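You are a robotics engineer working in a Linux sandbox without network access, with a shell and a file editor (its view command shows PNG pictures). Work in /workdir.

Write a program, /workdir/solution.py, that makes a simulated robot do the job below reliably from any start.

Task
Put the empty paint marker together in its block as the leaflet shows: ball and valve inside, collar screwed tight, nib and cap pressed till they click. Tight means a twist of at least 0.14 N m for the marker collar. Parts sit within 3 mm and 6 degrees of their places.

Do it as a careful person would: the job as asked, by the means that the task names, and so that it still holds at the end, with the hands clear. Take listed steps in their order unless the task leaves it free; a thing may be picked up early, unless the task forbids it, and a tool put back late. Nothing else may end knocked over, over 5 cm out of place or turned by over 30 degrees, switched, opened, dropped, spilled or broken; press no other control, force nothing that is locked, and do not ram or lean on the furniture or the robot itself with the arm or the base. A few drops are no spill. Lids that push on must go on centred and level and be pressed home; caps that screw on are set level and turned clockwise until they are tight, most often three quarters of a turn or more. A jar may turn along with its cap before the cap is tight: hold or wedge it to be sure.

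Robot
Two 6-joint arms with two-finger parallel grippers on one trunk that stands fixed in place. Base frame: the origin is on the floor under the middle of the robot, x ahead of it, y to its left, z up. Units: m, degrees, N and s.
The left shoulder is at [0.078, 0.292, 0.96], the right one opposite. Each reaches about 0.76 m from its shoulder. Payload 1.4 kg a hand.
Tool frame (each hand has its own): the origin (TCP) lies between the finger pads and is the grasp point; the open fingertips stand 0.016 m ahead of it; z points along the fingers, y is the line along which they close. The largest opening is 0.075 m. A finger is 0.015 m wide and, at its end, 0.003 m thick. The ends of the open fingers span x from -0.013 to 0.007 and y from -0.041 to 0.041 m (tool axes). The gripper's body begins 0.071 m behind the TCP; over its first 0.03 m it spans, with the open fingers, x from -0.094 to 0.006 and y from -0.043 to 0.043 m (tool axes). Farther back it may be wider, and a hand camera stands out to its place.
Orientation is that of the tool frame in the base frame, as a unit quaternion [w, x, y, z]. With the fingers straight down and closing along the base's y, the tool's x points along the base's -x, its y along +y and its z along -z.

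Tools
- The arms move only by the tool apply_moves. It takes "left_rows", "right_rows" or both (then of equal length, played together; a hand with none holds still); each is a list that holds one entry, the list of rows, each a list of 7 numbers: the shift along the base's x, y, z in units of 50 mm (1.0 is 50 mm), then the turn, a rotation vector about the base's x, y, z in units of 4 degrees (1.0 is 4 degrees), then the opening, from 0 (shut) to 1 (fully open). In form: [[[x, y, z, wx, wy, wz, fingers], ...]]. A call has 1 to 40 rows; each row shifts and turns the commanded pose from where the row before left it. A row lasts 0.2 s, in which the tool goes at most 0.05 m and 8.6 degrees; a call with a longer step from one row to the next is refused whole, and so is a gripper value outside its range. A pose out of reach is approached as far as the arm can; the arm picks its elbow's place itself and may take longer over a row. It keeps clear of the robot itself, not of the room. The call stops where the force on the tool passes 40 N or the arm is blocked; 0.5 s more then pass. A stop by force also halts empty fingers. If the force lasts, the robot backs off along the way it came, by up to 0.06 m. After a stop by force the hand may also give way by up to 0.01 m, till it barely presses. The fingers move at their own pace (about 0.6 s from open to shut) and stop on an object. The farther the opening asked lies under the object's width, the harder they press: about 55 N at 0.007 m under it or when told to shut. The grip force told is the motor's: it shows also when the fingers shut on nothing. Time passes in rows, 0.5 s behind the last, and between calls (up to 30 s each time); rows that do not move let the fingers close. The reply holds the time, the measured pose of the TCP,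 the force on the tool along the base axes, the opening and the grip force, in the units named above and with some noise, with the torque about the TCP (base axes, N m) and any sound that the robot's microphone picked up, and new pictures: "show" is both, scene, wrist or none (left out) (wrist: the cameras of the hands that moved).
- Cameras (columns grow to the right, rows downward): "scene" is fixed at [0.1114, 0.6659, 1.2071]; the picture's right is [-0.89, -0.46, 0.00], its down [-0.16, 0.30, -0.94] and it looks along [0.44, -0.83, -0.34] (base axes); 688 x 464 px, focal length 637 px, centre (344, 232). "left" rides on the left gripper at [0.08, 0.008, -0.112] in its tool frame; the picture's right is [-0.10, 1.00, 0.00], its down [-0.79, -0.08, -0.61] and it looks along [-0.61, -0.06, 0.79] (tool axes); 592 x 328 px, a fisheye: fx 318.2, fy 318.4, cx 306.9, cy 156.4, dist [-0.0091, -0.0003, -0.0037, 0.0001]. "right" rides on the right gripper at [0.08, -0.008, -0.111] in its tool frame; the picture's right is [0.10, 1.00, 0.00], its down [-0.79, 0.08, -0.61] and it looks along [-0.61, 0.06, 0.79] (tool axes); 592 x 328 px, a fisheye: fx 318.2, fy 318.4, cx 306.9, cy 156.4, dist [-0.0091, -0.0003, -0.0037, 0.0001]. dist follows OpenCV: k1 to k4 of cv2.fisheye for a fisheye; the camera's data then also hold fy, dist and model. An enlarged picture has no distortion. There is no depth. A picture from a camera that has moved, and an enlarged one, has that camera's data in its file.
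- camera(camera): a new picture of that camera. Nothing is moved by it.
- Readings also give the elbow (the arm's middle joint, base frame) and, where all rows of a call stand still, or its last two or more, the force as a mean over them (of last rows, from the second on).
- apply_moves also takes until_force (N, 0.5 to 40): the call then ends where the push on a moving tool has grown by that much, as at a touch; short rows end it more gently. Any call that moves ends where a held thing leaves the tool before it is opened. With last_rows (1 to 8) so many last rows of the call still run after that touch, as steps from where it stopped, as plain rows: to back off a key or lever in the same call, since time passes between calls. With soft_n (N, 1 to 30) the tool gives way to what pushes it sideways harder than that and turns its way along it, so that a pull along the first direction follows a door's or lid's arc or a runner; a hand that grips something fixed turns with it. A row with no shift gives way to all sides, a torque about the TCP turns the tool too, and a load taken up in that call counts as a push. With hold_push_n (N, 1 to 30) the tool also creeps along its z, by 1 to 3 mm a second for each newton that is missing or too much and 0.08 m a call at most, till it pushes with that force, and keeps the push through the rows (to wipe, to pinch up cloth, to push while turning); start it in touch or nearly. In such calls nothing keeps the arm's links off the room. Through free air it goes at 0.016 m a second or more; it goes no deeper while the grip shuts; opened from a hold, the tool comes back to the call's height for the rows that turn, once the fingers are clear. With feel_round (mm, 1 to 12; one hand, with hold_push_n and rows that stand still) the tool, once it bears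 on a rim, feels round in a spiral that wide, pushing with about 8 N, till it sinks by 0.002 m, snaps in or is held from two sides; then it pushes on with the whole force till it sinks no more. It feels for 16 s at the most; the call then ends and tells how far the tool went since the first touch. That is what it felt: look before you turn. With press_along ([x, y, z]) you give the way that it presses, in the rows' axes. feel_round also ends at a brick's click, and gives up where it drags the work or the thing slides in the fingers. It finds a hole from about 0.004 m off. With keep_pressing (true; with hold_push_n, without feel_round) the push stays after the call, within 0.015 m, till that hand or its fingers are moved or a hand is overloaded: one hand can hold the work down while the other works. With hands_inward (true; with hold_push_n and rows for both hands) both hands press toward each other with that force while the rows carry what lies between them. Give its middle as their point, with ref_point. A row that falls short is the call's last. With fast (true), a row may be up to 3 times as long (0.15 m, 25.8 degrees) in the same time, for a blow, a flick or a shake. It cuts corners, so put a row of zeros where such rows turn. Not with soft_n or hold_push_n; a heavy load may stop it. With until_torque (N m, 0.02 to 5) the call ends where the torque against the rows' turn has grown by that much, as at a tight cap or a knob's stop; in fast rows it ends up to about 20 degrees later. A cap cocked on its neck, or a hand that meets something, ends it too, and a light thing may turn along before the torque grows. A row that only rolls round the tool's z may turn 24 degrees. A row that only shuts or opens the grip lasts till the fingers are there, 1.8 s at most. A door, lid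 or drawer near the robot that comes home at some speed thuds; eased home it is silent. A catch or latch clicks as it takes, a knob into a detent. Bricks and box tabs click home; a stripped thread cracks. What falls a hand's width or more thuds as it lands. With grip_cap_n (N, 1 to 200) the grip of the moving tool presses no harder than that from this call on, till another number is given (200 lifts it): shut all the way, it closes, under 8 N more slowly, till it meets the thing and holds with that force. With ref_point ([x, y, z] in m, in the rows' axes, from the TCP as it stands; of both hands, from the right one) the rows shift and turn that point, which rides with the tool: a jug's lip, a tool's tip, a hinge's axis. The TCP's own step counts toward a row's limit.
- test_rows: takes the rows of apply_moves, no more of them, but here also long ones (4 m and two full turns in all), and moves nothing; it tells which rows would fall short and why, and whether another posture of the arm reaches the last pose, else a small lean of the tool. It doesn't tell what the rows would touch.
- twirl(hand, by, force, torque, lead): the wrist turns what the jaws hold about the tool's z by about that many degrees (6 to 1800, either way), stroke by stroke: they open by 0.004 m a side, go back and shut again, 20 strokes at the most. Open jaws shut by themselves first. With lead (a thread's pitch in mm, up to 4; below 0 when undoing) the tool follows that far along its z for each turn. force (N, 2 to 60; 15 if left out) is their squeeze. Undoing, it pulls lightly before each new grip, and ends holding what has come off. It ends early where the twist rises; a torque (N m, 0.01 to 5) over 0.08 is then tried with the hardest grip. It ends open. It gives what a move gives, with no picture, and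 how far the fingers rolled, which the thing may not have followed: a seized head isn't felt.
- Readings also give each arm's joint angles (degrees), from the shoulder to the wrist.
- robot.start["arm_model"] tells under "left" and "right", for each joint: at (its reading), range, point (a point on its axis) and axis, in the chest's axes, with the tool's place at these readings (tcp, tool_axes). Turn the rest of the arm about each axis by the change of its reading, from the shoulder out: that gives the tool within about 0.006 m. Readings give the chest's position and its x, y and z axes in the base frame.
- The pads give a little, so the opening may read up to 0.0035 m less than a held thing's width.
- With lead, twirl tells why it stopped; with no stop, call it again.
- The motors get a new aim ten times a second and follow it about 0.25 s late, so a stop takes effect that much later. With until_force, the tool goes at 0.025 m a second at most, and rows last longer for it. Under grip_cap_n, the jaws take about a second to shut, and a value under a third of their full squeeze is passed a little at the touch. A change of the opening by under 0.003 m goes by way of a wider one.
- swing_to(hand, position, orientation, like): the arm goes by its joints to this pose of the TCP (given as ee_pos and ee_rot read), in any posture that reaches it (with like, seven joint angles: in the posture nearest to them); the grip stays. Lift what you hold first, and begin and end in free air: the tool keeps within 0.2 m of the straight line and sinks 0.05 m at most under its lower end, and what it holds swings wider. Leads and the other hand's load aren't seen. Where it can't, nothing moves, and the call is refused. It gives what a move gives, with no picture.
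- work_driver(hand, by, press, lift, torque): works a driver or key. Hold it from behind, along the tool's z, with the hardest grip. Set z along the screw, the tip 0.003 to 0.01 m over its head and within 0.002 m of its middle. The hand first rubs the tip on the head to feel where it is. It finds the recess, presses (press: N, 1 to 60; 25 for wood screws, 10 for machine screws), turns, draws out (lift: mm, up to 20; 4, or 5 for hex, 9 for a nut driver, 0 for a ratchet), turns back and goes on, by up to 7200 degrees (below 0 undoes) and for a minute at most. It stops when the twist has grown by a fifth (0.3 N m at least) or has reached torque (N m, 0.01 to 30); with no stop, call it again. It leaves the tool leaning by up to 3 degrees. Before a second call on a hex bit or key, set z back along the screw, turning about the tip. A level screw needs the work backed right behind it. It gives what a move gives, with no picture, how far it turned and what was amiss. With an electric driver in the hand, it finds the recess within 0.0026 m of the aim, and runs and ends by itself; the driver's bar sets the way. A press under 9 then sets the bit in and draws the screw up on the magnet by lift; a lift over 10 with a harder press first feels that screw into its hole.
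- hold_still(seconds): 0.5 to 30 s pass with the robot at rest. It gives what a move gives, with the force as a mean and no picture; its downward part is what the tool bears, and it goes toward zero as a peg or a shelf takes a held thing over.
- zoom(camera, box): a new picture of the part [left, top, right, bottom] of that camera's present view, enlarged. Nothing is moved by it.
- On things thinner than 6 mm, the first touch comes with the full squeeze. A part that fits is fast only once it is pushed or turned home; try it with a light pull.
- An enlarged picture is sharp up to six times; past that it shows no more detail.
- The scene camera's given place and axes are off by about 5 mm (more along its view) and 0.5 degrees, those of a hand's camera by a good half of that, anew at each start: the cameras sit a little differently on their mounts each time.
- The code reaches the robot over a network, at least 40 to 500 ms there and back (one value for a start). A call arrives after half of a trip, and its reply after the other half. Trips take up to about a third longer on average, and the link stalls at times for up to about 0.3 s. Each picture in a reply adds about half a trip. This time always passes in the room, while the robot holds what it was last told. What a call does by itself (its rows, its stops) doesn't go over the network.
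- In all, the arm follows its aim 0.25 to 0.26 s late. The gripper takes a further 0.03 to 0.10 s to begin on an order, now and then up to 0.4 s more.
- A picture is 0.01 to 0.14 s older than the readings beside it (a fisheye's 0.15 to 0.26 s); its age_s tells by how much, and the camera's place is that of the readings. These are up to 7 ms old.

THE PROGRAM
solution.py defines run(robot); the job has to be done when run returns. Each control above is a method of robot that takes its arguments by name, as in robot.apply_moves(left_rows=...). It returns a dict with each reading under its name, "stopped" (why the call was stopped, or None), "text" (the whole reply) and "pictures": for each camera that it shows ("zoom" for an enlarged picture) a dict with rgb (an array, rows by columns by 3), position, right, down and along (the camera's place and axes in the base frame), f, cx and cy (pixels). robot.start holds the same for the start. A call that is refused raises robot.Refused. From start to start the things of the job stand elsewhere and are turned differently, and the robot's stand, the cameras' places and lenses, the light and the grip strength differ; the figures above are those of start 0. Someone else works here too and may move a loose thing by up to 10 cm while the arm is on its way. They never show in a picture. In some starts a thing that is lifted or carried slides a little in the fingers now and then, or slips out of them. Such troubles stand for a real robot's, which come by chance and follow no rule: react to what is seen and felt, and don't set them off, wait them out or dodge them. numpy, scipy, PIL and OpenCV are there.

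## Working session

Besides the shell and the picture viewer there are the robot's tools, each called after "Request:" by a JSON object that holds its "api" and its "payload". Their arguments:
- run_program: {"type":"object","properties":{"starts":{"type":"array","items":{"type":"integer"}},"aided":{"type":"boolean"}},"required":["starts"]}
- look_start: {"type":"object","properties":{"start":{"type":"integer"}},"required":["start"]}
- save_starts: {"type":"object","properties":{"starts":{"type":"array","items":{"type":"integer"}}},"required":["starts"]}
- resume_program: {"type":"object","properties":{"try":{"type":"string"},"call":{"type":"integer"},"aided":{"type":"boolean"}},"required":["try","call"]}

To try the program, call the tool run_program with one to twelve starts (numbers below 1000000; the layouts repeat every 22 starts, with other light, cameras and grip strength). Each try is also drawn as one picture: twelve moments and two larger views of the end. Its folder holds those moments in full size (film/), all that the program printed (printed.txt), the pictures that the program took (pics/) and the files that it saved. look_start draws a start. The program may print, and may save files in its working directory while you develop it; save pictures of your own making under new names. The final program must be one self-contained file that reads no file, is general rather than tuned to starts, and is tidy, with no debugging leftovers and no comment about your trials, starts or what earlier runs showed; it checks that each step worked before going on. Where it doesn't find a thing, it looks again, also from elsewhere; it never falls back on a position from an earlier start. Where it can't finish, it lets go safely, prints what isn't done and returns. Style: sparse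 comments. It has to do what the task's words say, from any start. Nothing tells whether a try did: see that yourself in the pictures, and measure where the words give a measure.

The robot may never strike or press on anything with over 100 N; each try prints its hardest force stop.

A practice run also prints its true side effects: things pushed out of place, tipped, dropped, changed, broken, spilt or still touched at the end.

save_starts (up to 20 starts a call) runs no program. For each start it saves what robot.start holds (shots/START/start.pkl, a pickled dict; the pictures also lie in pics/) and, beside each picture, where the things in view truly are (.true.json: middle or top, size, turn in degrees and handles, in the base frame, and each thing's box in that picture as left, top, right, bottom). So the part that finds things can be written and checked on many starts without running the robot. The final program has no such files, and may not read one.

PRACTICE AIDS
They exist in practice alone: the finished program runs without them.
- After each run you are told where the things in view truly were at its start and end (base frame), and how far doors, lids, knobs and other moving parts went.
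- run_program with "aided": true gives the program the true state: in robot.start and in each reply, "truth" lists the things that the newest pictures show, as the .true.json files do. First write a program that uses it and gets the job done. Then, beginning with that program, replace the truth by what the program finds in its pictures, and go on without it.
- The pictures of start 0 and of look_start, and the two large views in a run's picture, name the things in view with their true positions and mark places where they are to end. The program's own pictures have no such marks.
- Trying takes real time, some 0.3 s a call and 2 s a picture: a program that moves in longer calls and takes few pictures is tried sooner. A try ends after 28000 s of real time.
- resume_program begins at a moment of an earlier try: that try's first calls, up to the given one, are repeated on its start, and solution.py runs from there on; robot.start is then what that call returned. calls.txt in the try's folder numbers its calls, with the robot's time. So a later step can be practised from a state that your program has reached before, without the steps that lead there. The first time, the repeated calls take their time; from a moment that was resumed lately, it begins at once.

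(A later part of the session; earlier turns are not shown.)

```bash
cd /workdir && ls . dev runs && wc -l dev/*.py && cat dev/kin.py dev/vis.py
```

```text
.:
dev
pics
runs
shots
solution.py
start0

dev:
C5.pkl
a1.py
a2.py
a3.py
a4.py
a5.py
a6.py
a7.py
arm.py
bench.py
dv.py
e1.py
e2.py
e3.py
find.py
kin.py
m1.png
m2.png
mont.py
mounts.pkl
poses.pkl
poses2.pkl
shapes.py
vis.py

runs:
003_start5
004_start0
005_start0
006_start0
007_start0
007_start13
007_start5
008_start0
008_start12
008_start17
008_start9
   28 dev/a1.py
   45 dev/a2.py
   29 dev/a3.py
   33 dev/a4.py
   24 dev/a5.py
   44 dev/a6.py
   19 dev/a7.py
  184 dev/arm.py
  206 dev/bench.py
   22 dev/dv.py
   32 dev/e1.py
   68 dev/e2.py
   43 dev/e3.py
   83 dev/find.py
  138 dev/kin.py
   11 dev/mont.py
   40 dev/shapes.py
  202 dev/vis.py
 1251 total
import collections
import functools
import itertools
import math

import cv2
import numpy as np
from scipy.spatial import ConvexHull
from scipy.spatial.distance import cdist
from scipy.spatial.transform import Rotation

UP = np.array([0.0, 0.0, 1.0])
DEG = math.pi / 180
MM = 0.001
FULL = 0.075
AIM = 21 * DEG


def unit(v):
    v = np.asarray(v, float)
    return v / (np.linalg.norm(v, axis=-1, keepdims=True) + 1e-12)


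def rot(v):
    return cv2.Rodrigues(np.asarray(v, float))[0]


def rotvec(R):
    return Rotation.from_matrix(R).as_rotvec()


def frame(R=None, p=(0, 0, 0)):
    T = np.eye(4)
    if R is not None:
        T[:3, :3] = R
    T[:3, 3] = p
    return T


def inv(T):
    return frame(T[:3, :3].T, -T[:3, :3].T @ T[:3, 3])


def apply(T, pts):
    return np.asarray(pts, float) @ T[:3, :3].T + T[:3, 3]


def gap(A, B):
    """Shift and turn that lead from pose A to pose B."""
    return np.r_[B[:3, 3] - A[:3, 3], rotvec(B[:3, :3] @ A[:3, :3].T)]


def nudge(T, d):
    return frame(rot(d[3:]) @ T[:3, :3], T[:3, 3] + d[:3])


class Kinematics:
    JOINTS = [0, 1, 3, 4, 5, 6]

    def __init__(self, model, chest):
        j = self.JOINTS
        self.at = np.radians(model['at'])[j]
        self.low, self.high = np.radians(model['range'])[j].T
        self.point = np.array(model['point'])[j] + chest
        self.axis = unit(np.array(model['axis'])[j])
        u, _, vt = np.linalg.svd(np.array(model['tool_axes']).T)
        self.tool = frame(u @ vt, np.array(model['tcp']) + chest)
        p = self.point
        self.sense = np.sign(self.axis[0, 2])
        self.offset = np.linalg.norm((p[1] - p[0])[:2])
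        self.upper, self.fore = np.linalg.norm(p[2] - p[1]), np.linalg.norm(p[3] - p[2])
        self.bend = math.acos((p[3] - p[2])[2] / self.fore) - self.at[1] - self.at[2]
        wrist = p[5] + self.axis[5] * ((p[4] - p[5]) @ self.axis[5])
        self.link = np.linalg.norm(wrist - p[3])
        self.wrist = apply(inv(self.tool), wrist)

    def links(self, q):
        T, out = np.eye(4), []
        for a, p, d in zip(self.axis, self.point, q - self.at):
            R = rot(a * d)
            T = T @ frame(R, p - R @ p)
            out.append(T)
        return np.array(out)

    def fk(self, q):
        return self.links(q)[-1] @ self.tool

    def chain(self, q):
        L = self.links(q)
        axes = np.einsum('nij,nj->ni', L[:, :3, :3], self.axis)
        points = np.einsum('nij,nj->ni', L[:, :3, :3], self.point) + L[:, :3, 3]
        return L[-1] @ self.tool, axes, points

    def jacobian(self, q):
        T, axes, points = self.chain(q)
        return T, np.vstack([np.cross(axes, T[:3, 3] - points).T, axes.T])

    def rough_ik(self, T):
        w = apply(T, self.wrist)
        dx, dy = (w - self.point[0])[:2]
        yaw = math.atan2(dy, dx)
        R = rot(-yaw * UP) @ T[:3, :3]
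        side = math.asin(np.clip(R[1, 2], -1, 1))
        pitch = math.atan2(R[0, 2], R[2, 2]) % (2 * math.pi)
        roll = math.atan2(R[1, 0], R[1, 1])
        r = math.hypot(dx, dy) - self.offset - self.link * math.sin(pitch)
        h = w[2] - self.point[1, 2] - self.link * math.cos(pitch)
        c = (r * r + h * h - self.upper ** 2 - self.fore ** 2) / (2 * self.upper * self.fore)
        if abs(c) >= 1:
            return None
        elbow = math.acos(c)
        q1 = math.atan2(r, h) - math.atan2(self.fore * math.sin(elbow), self.upper + self.fore * c)
        q2 = elbow - self.bend
        s = self.sense
        return np.array([s * yaw, q1, q2, pitch - q1 - q2, math.pi / 2 - s * side, s * roll])

    def ik(self, T, q=None):
        q = self.rough_ik(T) if q is None else q
        if q is None:
            return None
        for _ in range(3):
            now, J = self.jacobian(q)
            q = q + np.linalg.solve(J.T @ J + 1e-7 * np.eye(6), J.T @ gap(now, T))
        return q


def read_pose(reply, hand):
    w, x, y, z = reply[hand + '_ee_rot']
    return frame(Rotation.from_quat([x, y, z, w]).as_matrix(), reply[hand + '_ee_pos'])


def read_joints(kin, reply, hand):
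    """Joint angles, sharpened by the finer reading of the tool's pose."""
    q = np.radians(reply[hand + '_joint angles'])[kin.JOINTS]
    T, J = kin.jacobian(q)
    w = np.r_[[1 / 0.00012] * 3, [1 / (0.05 * DEG)] * 3]
    A = J * w[:, None]
    return q + np.linalg.solve(A.T @ A + np.eye(6) / (0.032 * DEG) ** 2, A.T @ (w * gap(T, read_pose(reply, hand))))


# ---------------------------------------------------------------- shapes and pictures

def half_spaces(points):
    planes = ConvexHull(points).equations
    return planes[np.unique(planes.round(5), axis=0, return_index=True)[1]]


def corners(lo, hi):
    return np.array(list(itertools.product(*zip(lo, hi))), float)


def circle(r, z, n=20, x=0.0, y=0.0):
    a = np.arange(n) * 2 * math.pi / n
    return np.c_[x + r * np.cos(a), y + r * np.sin(a), np.full(n, z)]


class Shape:
    """Convex pieces plus the edges that they show in a picture. Built in mm, kept in m."""

    def __init__(self):
        self.pieces, self.planes, self.lines, self.rings, self.flanks = [], [], [], [], []
        self.radius = None

    def solid(self, points, creases=False):
        points = np.asarray(points, float) * MM
        planes = half_spaces(points)
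        self.pieces.append(points)
        self.planes.append(planes)
        if creases:
            on = np.abs(points @ planes[:, :3].T + planes[:, 3]) < 2e-5
            for i, j in itertools.combinations(range(len(points)), 2):
                if (on[i] & on[j]).sum() >= 2:
                    self.lines.append(points[[i, j]])
        return self

    def box(self, lo, hi, creases=True):
        return self.solid(corners(lo, hi), creases)

    def path(self, *points):
        points = np.array(points, float) * MM
        self.lines += [points[i:i + 2] for i in range(len(points) - 1)]
        return self

    def oblong(self, x, y, z, dx, dy):
        return self.path(*[(x + i * dx / 2, y + j * dy / 2, z) for i, j in ((1, 1), (1, -1), (-1, -1), (-1, 1), (1, 1))])

    def ring(self, r, z, x=0.0, y=0.0):
        self.rings.append(np.array([r, z, x, y]) * MM)
        return self

    def lathe(self, *profile, rings=(0, -1)):
        self.solid(np.vstack([circle(r, z) for r, z in profile]))
        self.flanks += [np.array(a + b) * MM for a, b in zip(profile, profile[1:])]
        for i in rings:
            self.ring(*profile[i])
        return self

    def sphere(self, r):
        self.radius = r * MM
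        return self.solid(np.vstack([circle(r * math.cos(a), r + r * math.sin(a), 10) for a in np.linspace(-1.4, 1.4, 7)]))

    def contour(self, eye, step):
        """Points on the edges as seen from eye, their tangents and the number of the edge of each."""
        lines, runs = list(self.lines), []
        far, bearing = math.hypot(eye[0], eye[1]), math.atan2(eye[1], eye[0])
        for r0, z0, r1, z1 in self.flanks:
            c = (r0 + (r1 - r0) * (eye[2] - z0) / (z1 - z0)) / (far + 1e-9)
            if abs(c) < 1:
                for a in (bearing + math.acos(c), bearing - math.acos(c)):
                    lines.append(np.array([[r * math.cos(a), r * math.sin(a), z] for r, z in ((r0, z0), (r1, z1))]))
        for a, b in lines:
            length = math.dist(a, b)
            n = min(int(length / step + 0.4), 60)
            runs.append((a + (b - a) * ((np.arange(n) + 0.5) / max(n, 1))[:, None], np.tile((b - a) / length, (n, 1))))
        for r, z, x, y in self.rings:
            c = circle(1.0, 0.0, int(np.clip(2 * math.pi * r / step, 8, 90)))
            runs.append((c * r + [x, y, z], c[:, [1, 0, 2]] * [-1, 1, 0]))
        if self.radius:
            ray = eye - self.radius * UP
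            k = self.radius / np.linalg.norm(ray)
            ray = unit(ray)
            side = unit(np.cross(ray, [0.6, 0.8, -0.1]))
            c = circle(1.0, 0.0, int(np.clip(2 * math.pi * self.radius / step, 12, 60))) @ [side, np.cross(ray, side), ray]
            runs.append((self.radius * (UP + k * ray + math.sqrt(1 - k * k) * c), np.cross(ray, c)))
        ids = np.concatenate([np.full(len(p), i) for i, (p, _) in enumerate(runs)])
        return np.vstack([p for p, _ in runs]), np.vstack([t for _, t in runs]), ids

    def hides(self, eye, points, grow):
        hidden = np.zeros(len(points), bool)
        for planes in self.planes:
            start = planes[:, :3] @ eye + planes[:, 3] - grow
            rate = (points - eye) @ planes[:, :3].T
            t = -start / np.where(np.abs(rate) < 1e-12, 1e-12, rate)
            enter = np.where(rate < 0, t, 0.0).max(1, initial=0.0)
            hidden |= enter < np.where(rate >= 0, t, 1.0).min(1, initial=1.0)
        return hidden


class View:
    """An enlarged picture, its camera's pose and the parts of the robot that stand in it."""

    def __init__(self, picture, pose, screens=()):
        self.rgb = picture['rgb']
        self.f, self.centre = picture['f'], np.array([picture['cx'], picture['cy']]) - 0.5
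        self.size = np.array(self.rgb.shape[1::-1])
        self.soft = cv2.GaussianBlur(self.rgb.astype(np.float32), (0, 0), 0.8)
        self.pose = pose
        self.screens = [(shape, inv(pose) @ T, grow) for shape, T, grow in screens]

    def pixels(self, local):
        return local[..., :2] / np.maximum(local[..., 2:], 0.01) * self.f + self.centre

    def project(self, points):
        return self.pixels(apply(inv(self.pose), points))

    def scale(self, point):
        return self.f / max(apply(inv(self.pose), point)[2], 0.03)

    def inside(self, uv, margin=3):
        return ((uv > margin) & (uv < self.size - 1 - margin)).all(-1)

    def sample(self, image, uv):
        flat = np.float32(uv).reshape(-1, uv.shape[-2], 2)
        out = cv2.remap(image, flat, None, cv2.INTER_LINEAR, borderMode=cv2.BORDER_REPLICATE)
        return out.reshape(uv.shape[:-1] + image.shape[2:])

    def sees(self, points, bodies=()):
        seen = self.inside(self.project(points))
        screens = [(s, self.pose @ T, grow) for s, T, grow in self.screens]
        for shape, T, grow in screens + [(s, T, -0.00012) for s, T in bodies]:
            back = inv(T)
            seen[seen] = ~shape.hides(apply(back, self.pose[:3, 3]), apply(back, points[seen]), grow)
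        return seen

    def outline(self, shape, T, others=(), step=7.0):
        """Visible edge points of a body (in its own frame), their pixels, normals and edge numbers."""
        points, tangents, ids = shape.contour(apply(inv(T), self.pose[:3, 3]), step / self.scale(T[:3, 3]))
        keep = self.sees(apply(T, points), [(shape, T)] + [b for b in others if b[0] is not shape])
        points, tangents = points[keep], tangents[keep]
        uv = self.project(apply(T, points))
        along = unit(self.project(apply(T, points + 1e-4 * tangents)) - uv)
        return points, uv, along[:, ::-1] * [1, -1], ids[keep]

    def steps(self, uv, normals, reach):
        """Offsets and strengths of the clearest colour steps across each edge point."""
        s = np.arange(-reach - 2, reach + 3)
        line = uv[:, None] + normals[:, None] * s[:, None]
        along = normals[:, None, ::-1] * [1, -1]
        tone = sum(self.sample(self.soft, line + along * k) for k in (-3, -1.5, 0, 1.5, 3)) / 5
        g = np.sqrt(((tone[:, 2:] - tone[:, :-2]) ** 2).mean(-1)) / 2
        a, b, c = g[:, :-2], g[:, 1:-1], g[:, 2:]
        faint = 0.012 * (tone[:, 2:-2].mean(-1) + 45)
        nearby = cv2.dilate(g, np.ones((1, 9), np.uint8))[:, 1:-1]
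        peak = np.where((b > a) & (b >= c) & (b > 0.3 * nearby), b * b / (b * b + faint ** 2), 0.0)
        peak *= self.inside(line[:, 2:-2], 1)
        offset = s[2:-2] + np.clip(0.5 * (a - c) / np.minimum(a - 2 * b + c, -1e-9), -0.5, 0.5)
        best = np.argsort(-peak, 1)[:, :5]
        return np.take_along_axis(offset, best, 1), np.take_along_axis(peak, best, 1) ** 2


Fit = collections.namedtuple('Fit', 'x info support counts')


def fit_edges(terms, prior, reach, others=(), rounds=2, step=7.0):
    """Finds the parameters x that lay the edges on the pictures.

    terms: (view, shape, place), where place(x) is the body's pose; prior: spread of each parameter
    or their covariance; reach: how far (m) the edges may lie from where they are expected.
    """
    prior = np.asarray(prior, float)
    stiff = np.linalg.inv(prior) if prior.ndim == 2 else np.diag(prior ** -2.0)
    x, info = np.zeros(len(stiff)), np.zeros_like(stiff)
    support, counts = np.zeros(len(terms)), np.zeros(len(terms))
    for turn in range(rounds):
        rows = []
        for i, (view, shape, place) in enumerate(terms):
            T = place(x)
            mates = [(s, p(x)) for v, s, p in terms if v is view]
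            points, uv, normals, ids = view.outline(shape, T, list(others) + mates, step)
            counts[i] = len(points)
            if len(points):
                span = int(np.clip(reach * view.scale(T[:3, 3]) / 3 ** turn, 3, 60))
                J = np.stack([((view.project(apply(place(x + d), points)) - uv) * normals).sum(1) / 1e-5
                              for d in np.eye(len(x)) * 1e-5], 1)
                share = np.minimum(1.0, (8 / np.bincount(ids)[ids]) ** 0.5)
                rows.append((J, *view.steps(uv, normals, span), np.full(len(uv), span), share, np.full(len(uv), i)))
        if not rows:
            break
        J, offset, strength, span, share, term = map(np.concatenate, zip(*rows))
        dx = np.zeros(len(x))
        for k in np.r_[np.linspace(1, 0, 14), 0, 0]:
            sigma = (0.8 * (span / 1.6) ** k)[:, None]
            like = strength * np.exp(-0.5 * ((offset - (J @ dx)[:, None]) / sigma) ** 2)
            w = like / (like.sum(1, keepdims=True) + 0.15) * share[:, None] / sigma ** 2
            info = J.T @ (J * w.sum(1)[:, None])
            dx = np.linalg.solve(info + stiff, J.T @ (w * offset).sum(1) - stiff @ x)
        x = x + dx
        near = (np.sqrt(strength) * np.exp(-0.5 * ((offset - (J @ dx)[:, None]) / 1.3) ** 2)).max(1)
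        support = np.bincount(term, near, len(terms)) / np.maximum(counts, 1)
    return Fit(x, info, support, counts)
```

```bash
cd /workdir && cat dev/shapes.py dev/find.py dev/arm.py
```

```text
BOARD = (Shape().box((-200, -65, -18), (200, 65, 0), False).oblong(0, 0, 0, 400, 130)
         .box((-26, -26, 0), (26, 26, 36), False).oblong(0, 0, 36, 51.9, 51.9)
         .box((-100, -32, 0), (-70, -8, 12), False).oblong(-85, -20, 12, 29.9, 23.9).oblong(-85, -20, 12, 16.3, 11.3)
         .box((-174, 1, 0), (-146, 29, 8), False).oblong(-160, 15, 8, 27.9, 27.9).ring(7.7, 8, -160, 15)
         .solid(np.vstack([circle(8, z, 12, 85, -20) for z in (0, 1.4)])).ring(8.15, 1.4, 85, -20))
for _x, _y in itertools.product((-26, 26), repeat=2):
    BOARD.path((_x, _y, 2), (_x, _y, 35))
BARREL = Shape().lathe((13, 36), (13, 86), (10, 90), rings=()).lathe((10, 90), (10, 104), rings=(1,))
STAND = (Shape().box((-60, -425, 800), (175, 425, 870), False)
         .solid(np.vstack([circle(35, z, 8, -20) for z in (870, 1500)])))
FINGER = ((16, -6, 2), (-9, -29, 6.5), (-36, -57, 18), (-51, -97, 24), (-68, -97, 24))


@functools.lru_cache(maxsize=None)
def hand_shape(opening):
    """The hand in its tool frame, at an opening in mm."""
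    shape = Shape().box((-94, -43, -86), (6, 43, -66), False)
    shape.solid(np.vstack([circle(30, z, 10, -44) for z in (-86, -200)]))
    for side in (-1, 1):
        for levels in zip(FINGER, FINGER[1:]):
            shape.solid([(x, side * (opening / 2 + y), z)
                         for z, heel, thick in levels for x in (6, heel) for y in (0, thick)])
    return shape


def leaflet_shape():
    """The stand in the frame of its printed face, with the sheet's edges and rules."""
    foot = np.array([(x, y, z) for x in (-210, 210) for y, z in ((0, 0), (139.4, 262.2), (146, 262), (193, 0))])
    shape = Shape().solid(foot @ LEAN[:3, :3]).oblong(0, 148.5, 0, 420, 297).ring(45, 0, *DISC[:2] / MM)
    for x in (-101, 0, 101):
        shape.path((x, 9, 0), (x, 268, 0))
    return shape.path((-202, 138, 0), (202, 138, 0))


LEAN = frame(rot([62 * DEG, 0, 0]), (0, 0, 0.003))
DISC = np.array([0.152, 0.064, 0.0])
LEAFLET = leaflet_shape()
BEADS = unit([p for p in itertools.product((-1, 0, 1), repeat=3) if np.abs(p).sum() in (1, 3)]) * 1.1


# ---------------------------------------------------------------- finding the board and the leaflet

def hues(view):
    """Redness, yellowness and brightness of each pixel, against the grey that fills most of a picture."""
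    log = np.log(view.soft + 12)
    red, yellow = log[..., 0] - log[..., 1], log[..., 1] - log[..., 2]
    bright = view.soft.mean(-1)
    grey = (np.abs(red) + np.abs(yellow) < 0.22) & (bright > 50)
    if grey.mean() > 0.03:
        red, yellow = red - np.median(red[grey]), yellow - np.median(yellow[grey])
    return red, yellow, bright


def level(x, y, z, yaw):
    return frame(rot(yaw * UP), (x, y, z))


def refine(views, shape, T, prior, reaches, others=(), step=7.0):
    for reach in reaches:
        fit = fit_edges([(v, shape, functools.partial(nudge, T)) for v in views], prior, reach, others, step=step)
        T = nudge(T, fit.x)
    return T, fit


def mean_support(fit):
    return float(fit.support @ fit.counts / (fit.counts.sum() + 10))


def locate_board(view, heights):
    """The board's pose as this view has it, and how well its edges agree."""
    red, yellow, bright = hues(view)
    wood = (red > 0.1) & (yellow > 0.22) & (red < yellow)
    vote = np.float32(wood) - np.float32((yellow < 0.15) & (bright > 55))
    cell, half = 0.006, 42
    grid = np.stack(np.meshgrid(np.arange(0, 1.0, cell), np.arange(-0.65, 0.65, cell), [0.0], indexing='ij'), -1)[:, :, 0]
    stamp = np.stack(np.meshgrid(*[np.arange(-half, half + 1) * cell] * 2, [0.0], indexing='ij'), -1)[:, :, 0]
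    stamps = []
    for yaw in np.arange(0, 180, 3) * DEG:
        out = (np.abs(stamp @ rot(yaw * UP))[..., :2] - [0.205, 0.07]).max(-1)
        stamps.append((yaw, np.float32(out < 0) - np.float32((out > 0) & (out < 0.04))))
    guesses = []
    for z in heights:
        uv = view.project(grid + (z - 0.009) * UP)
        plan = view.sample(vote, uv) * view.inside(uv)
        matches = [(cv2.minMaxLoc(cv2.matchTemplate(plan, s, cv2.TM_CCORR))[1::2], yaw) for yaw, s in stamps]
        (score, (j, i)), yaw = max(matches)
        guesses.append((score, *grid[i + half, j + half, :2], z, yaw))
    best = None, 0.0
    for _, x, y, z, yaw in sorted(guesses)[-3:]:
        for turn, slide in itertools.product((0, math.pi), (0, -0.02, 0.02)):
            T = level(x, y, z, yaw + turn) @ frame(None, (slide, 0, 0))
            T, fit = refine([view], BOARD, T, [0.02] * 3 + [0.04] * 3, (0.02, 0.008), [(BARREL, T)])
            if mean_support(fit) > best[1] and fit.counts[0] > 40:
                best = T, mean_support(fit)
    return best


def locate_leaflet(view, table, others):
    red, yellow, bright = hues(view)
    orange = (red > 0.4) & (red > yellow)
    paper = np.float32(bright * (np.abs(yellow) < 0.12)) / 255
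    across = np.linspace(-0.2, 0.2, 25)
    face = np.array([(x, y, 0) for x in across for y in (0.015, 0.04, 0.135, 0.2)])
    before = np.array([(x, y, 0) for x in across for y in (-0.015, -0.035)])
    _, _, stats, middles = cv2.connectedComponentsWithStats(np.uint8(orange))
    best = None, 0.0
    for i in 1 + np.argsort(-stats[1:, cv2.CC_STAT_AREA])[:3]:
        ray = view.pose[:3, :3] @ np.r_[(middles[i] - view.centre) / view.f, 1]
        disc = view.pose[:3, 3] + ray * (table + apply(LEAN, DISC)[2] - view.pose[2, 3]) / min(ray[2], -0.05)
        guesses = []
        for yaw in np.arange(0, 360, 3) * DEG:
            T = level(0, 0, 0, yaw) @ LEAN
            T[:3, 3] += disc - apply(T, DISC)
            if T[:3, 2] @ (view.pose[:3, 3] - disc) > 0:
                on, off = (view.sample(paper, view.project(apply(T, p))).mean() for p in (face, before))
                guesses.append((on - off, yaw, T))
        for _, _, T in sorted(guesses)[-5:]:
            T, fit = refine([view], LEAFLET, T, [0.02, 0.02, 0.001, 0.003, 0.003, 0.08], (0.02, 0.008), others)
            if mean_support(fit) > best[1] and fit.counts[0] > 60:
                best = T, mean_support(fit)
    return best


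# ---------------------------------------------------------------- one arm

def camera_pose(picture):
    u, _, vt = np.linalg.svd(np.array([picture['right'], picture['down'], picture['along']]).T)
    return frame(u @ vt, picture['position'])


@functools.lru_cache(maxsize=None)
def hand_spheres(opening):
    """Spheres (x, y, z, r) that cover the hand, at an opening in mm."""
    z, heel, thick = np.array(FINGER, float)[::-1].T
    rows = []
    for h in (16, 12, 8, 3, -3, -9, -17, -26, -36, -44, -51, -66):
        back, t = np.interp(h, z, heel), np.interp(h, z, thick)
        for x in np.linspace(6, back, int((6 - back) / (4 if h > 0 else 9)) + 1):
            rows += [(x, side * (opening / 2 + y), h, 0) for side in (-1, 1) for y in (0, t)]
    rows += [(x, y, -78, 12) for x in (-84, -64, -44, -24, -4) for y in (-34, -12, 12, 34)]
    rows += [(-44, 0, h, 35) for h in (-105, -140, -175)] + [(x, 0, -122, 14) for x in (5, 30, 55)]
    return np.array(rows + [(88, y, -122, 19) for y in (-8, 8)]) * MM


class Arm:
    """Moves one arm past its joints' friction and keeps a model of where its hand truly is."""

    PLAY = np.array([[0.42, 1.2, 0.8, 0.95, 0.78, 0.72], [0.42, 1.25, 1.3, 0.85, 0.78, 0.72]]) * DEG
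    SCATTER = np.array([0.06, 0.14, 0.16, 0.13, 0.08, 0.08]) * DEG
    BIAS = np.r_[np.array([1.5, 1.0, 1.0, 2.5, 2.0, 2.5]) * DEG, [0.003] * 3, [0.5 * DEG] * 3, [0.012] * 3,
                 0.02, 0.02, 0.05, 0.05]

    def __init__(self, robot, name):
        start = robot.start
        self.robot, self.name = robot, name
        self.kin = Kinematics(start['arm_model'][name], np.round(start['chest position'], 3))
        self.heard = []
        self.read(start)
        self.command, self.aim = self.kin.fk(self.q), self.q
        self.jaw = self.opening
        self.play = self.PLAY.copy()
        self.mount = inv(self.command) @ camera_pose(start['pictures'][name])
        self.bias, self.doubt = np.zeros(len(self.BIAS)), np.diag(self.BIAS ** 2)
        self.checked_at = self.q
        self.load = None

    def read(self, reply):
        self.q = read_joints(self.kin, reply, self.name)
        self.opening, self.squeeze = reply[self.name + '_opening'], reply[self.name + '_finger_force']
        self.force = np.array(reply.get(self.name + '_mean force', reply[self.name + '_force']))
        self.torque = np.array(reply[self.name + '_torque'])
        self.reply = reply

    def pose(self, q=None, bias=None):
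        q, b = self.q if q is None else q, self.bias if bias is None else bias
        sag = np.r_[0, b[15:], 0] * (self.kin.jacobian(q)[1][2] + [0, 0.42, 0.28, 0.06, 0, 0])
        return frame(None, b[12:15]) @ self.kin.fk(q + b[:6] + sag) @ nudge(np.eye(4), b[6:12])

    def reach(self, T, margin=4 * DEG):
        """Rough joint readings for a true pose, or None if it is out of reach."""
        b = self.bias
        q = self.kin.rough_ik(frame(None, -b[12:15]) @ T @ inv(nudge(np.eye(4), b[6:12])))
        if q is None:
            return None
        q = q - b[:6]
        return q if self.slack(q) > margin else None

    def slack(self, q):
        """How far a posture is from the joints' ends, a straight elbow and a folded wrist."""
        kin = self.kin
        return min((q - kin.low).min(), (kin.high - q).min(), (q[2] + kin.bend - 8 * DEG) / 3,
                   (math.pi / 2 - abs(q[4] - math.pi / 2)) / 3)

    def joints(self, T, q):
        for _ in range(4):
            J = self.kin.jacobian(q + self.bias[:6])[1]
            q = q + np.linalg.solve(J.T @ J + 1e-5 * np.eye(6), J.T @ gap(self.pose(q), T))
        return np.clip(q, self.kin.low + DEG, self.kin.high - DEG)

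    def spheres(self, q, opening, load=None):
        T, _, p = self.kin.chain(q + self.bias[:6])
        wrist = apply(T, self.kin.wrist)
        links = np.vstack([np.linspace(p[1], p[2], 5)[1:], np.linspace(p[2], p[3], 6)[1:],
                           wrist + 0.06 * unit(p[4] - wrist)]) + self.bias[12:15]
        T = frame(None, self.bias[12:15]) @ T @ nudge(np.eye(4), self.bias[6:12])
        hand = hand_spheres(round(opening / MM))
        if load:
            hand = np.vstack([hand, np.pad(apply(load[1], load[0].points), ((0, 0), (0, 1)))])
        return np.vstack([np.c_[links, np.full(len(links), 0.047)], np.c_[apply(T, hand[:, :3]), hand[:, 3]]])

    def camera_model(self):
        """The camera's pose, how it depends on the biases, and its covariance."""
        C = self.pose() @ self.mount
        H = np.stack([gap(C, self.pose(None, self.bias + d) @ self.mount) / 1e-4
                      for d in np.eye(len(self.bias)) * 1e-4], 1)
        drift = min(np.linalg.norm(self.q - self.checked_at), 0.7)
        self.doubt[:6, :6] += np.eye(6) * drift * (0.06 * DEG) ** 2
        self.checked_at = self.q
        J = H[:, :6]
        return C, H, H @ self.doubt @ H.T + J @ J.T * (0.04 * DEG) ** 2 + np.diag([1e-8] * 6)

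    def correct(self, H, S, shift, info):
        gain = self.doubt @ H.T @ np.linalg.inv(S)
        self.bias = self.bias + gain @ shift
        self.doubt = self.doubt - gain @ (S - np.linalg.inv(np.linalg.inv(S) + info)) @ gain.T

    def send(self, aims, **options):
        """Plays joint aims, one to a row. Returns why the call was stopped, if it was."""
        rows = []
        for q in aims:
            T = self.kin.fk(np.clip(q, self.kin.low + 0.3 * DEG, self.kin.high - 0.3 * DEG))
            d = gap(self.command, T)
            n = int(max(np.linalg.norm(d[:3]) / 0.045, np.linalg.norm(d[3:]) / (8 * DEG))) + 1
            rows += [[*(d[:3] / 0.05 / n), *(d[3:] / (4 * DEG) / n), float(np.clip(self.jaw / FULL, 0, 1))]] * n
            self.command = T
        self.aim = aims[-1]
        for i in range(0, len(rows), 40):
            reply = self.robot.apply_moves(**{self.name + '_rows': [rows[i:i + 40]]}, **options)
            self.read(reply)
            trace('sent', self, reply)
            if reply['stopped']:
                self.command, self.aim = self.kin.fk(self.q), self.q
                return reply['stopped']
        return None

    def lead(self, way):
        return np.sign(way) * np.where(way > 0, *self.play)

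    def follow(self, path, **options):
        """Runs along joint waypoints, leading each joint by its dead band, then lets the joints rest."""
        start, aims, way = self.q, [], np.zeros(6)
        for before, q in zip([start] + path, path):
            way = np.where(np.abs(q - before) > 0.02 * DEG, np.sign(q - before), way)
            aims.append(q + self.lead(way))
        stopped = self.send(aims + aims[-1:] * 2 + path[-1:], **options)
        if not stopped:
            short = (path[-1] - self.q) * way
            moved = np.abs(self.q - start) > 0.15 * DEG
            change = np.where(moved, 0.6 * short, np.maximum(short, 0) * 0.9)
            for j in np.flatnonzero(way * (np.abs(short) < 1.5 * DEG)):
                self.play[int(way[j] < 0), j] += change[j]
                self.play[int(way[j] > 0), j] -= 0.25 * change[j]
            self.play = np.clip(self.play, self.PLAY - 1.3 * DEG, self.PLAY + 1.0 * DEG)
        return stopped

    def line(self, T, pace=0.008):
        """Joint waypoints of a straight move to a true pose."""
        start = self.pose()
        d = gap(start, T)
        n = int(max(np.linalg.norm(d[:3]) / pace, np.linalg.norm(d[3:]) / (pace * 8))) + 1
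        path = [self.q]
        for t in np.linspace(0, 1, n + 1)[1:]:
            path.append(self.joints(nudge(start, d * t), path[-1]))
        return path[1:]

    def glide(self, T, pace=0.008):
        return self.follow(self.line(T, pace))

    def settle(self, T, point=(0, 0, 0), across=0.0005, height=0.001, turn=1.0 * DEG, tries=7):
        """Brings a point of the hand to its place, each time with as few joints as will do."""
        weight = 1 / np.array([across, across, height, turn, turn, turn])
        tip = frame(None, point)
        for attempt in range(tries + 1):
            now = self.pose()
            error = gap(now @ tip, T @ tip) * weight
            size = max(np.linalg.norm(error[:2]), abs(error[2]), np.linalg.norm(error[3:]))
            if size < 1 or attempt == tries:
                break
            J = self.kin.jacobian(self.q + self.bias[:6])[1]
            J[:3] += np.cross(J[3:].T, now[:3, :3] @ tip[:3, 3]).T
            J *= weight[:, None]
            options = []
            for used in itertools.product((0.0, 1.0), repeat=6):
                A = J * used
                dq = np.linalg.solve(A.T @ A + np.eye(6) / (5 * DEG) ** 2, A.T @ error)
                cost = ((A @ dq - error) ** 2).sum() + ((A * self.SCATTER) ** 2).sum() + dq @ dq / (5 * DEG) ** 2
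                options.append((cost, used, dq))
            if self.follow([self.q + min(options[1:])[2]]):
                break
        trace('settled', self, attempt, error / weight)
        return size

    def grip(self, opening, force=None):
        self.jaw = opening
        self.send([self.aim] * 2, **({} if force is None else {'grip_cap_n': force}))
```

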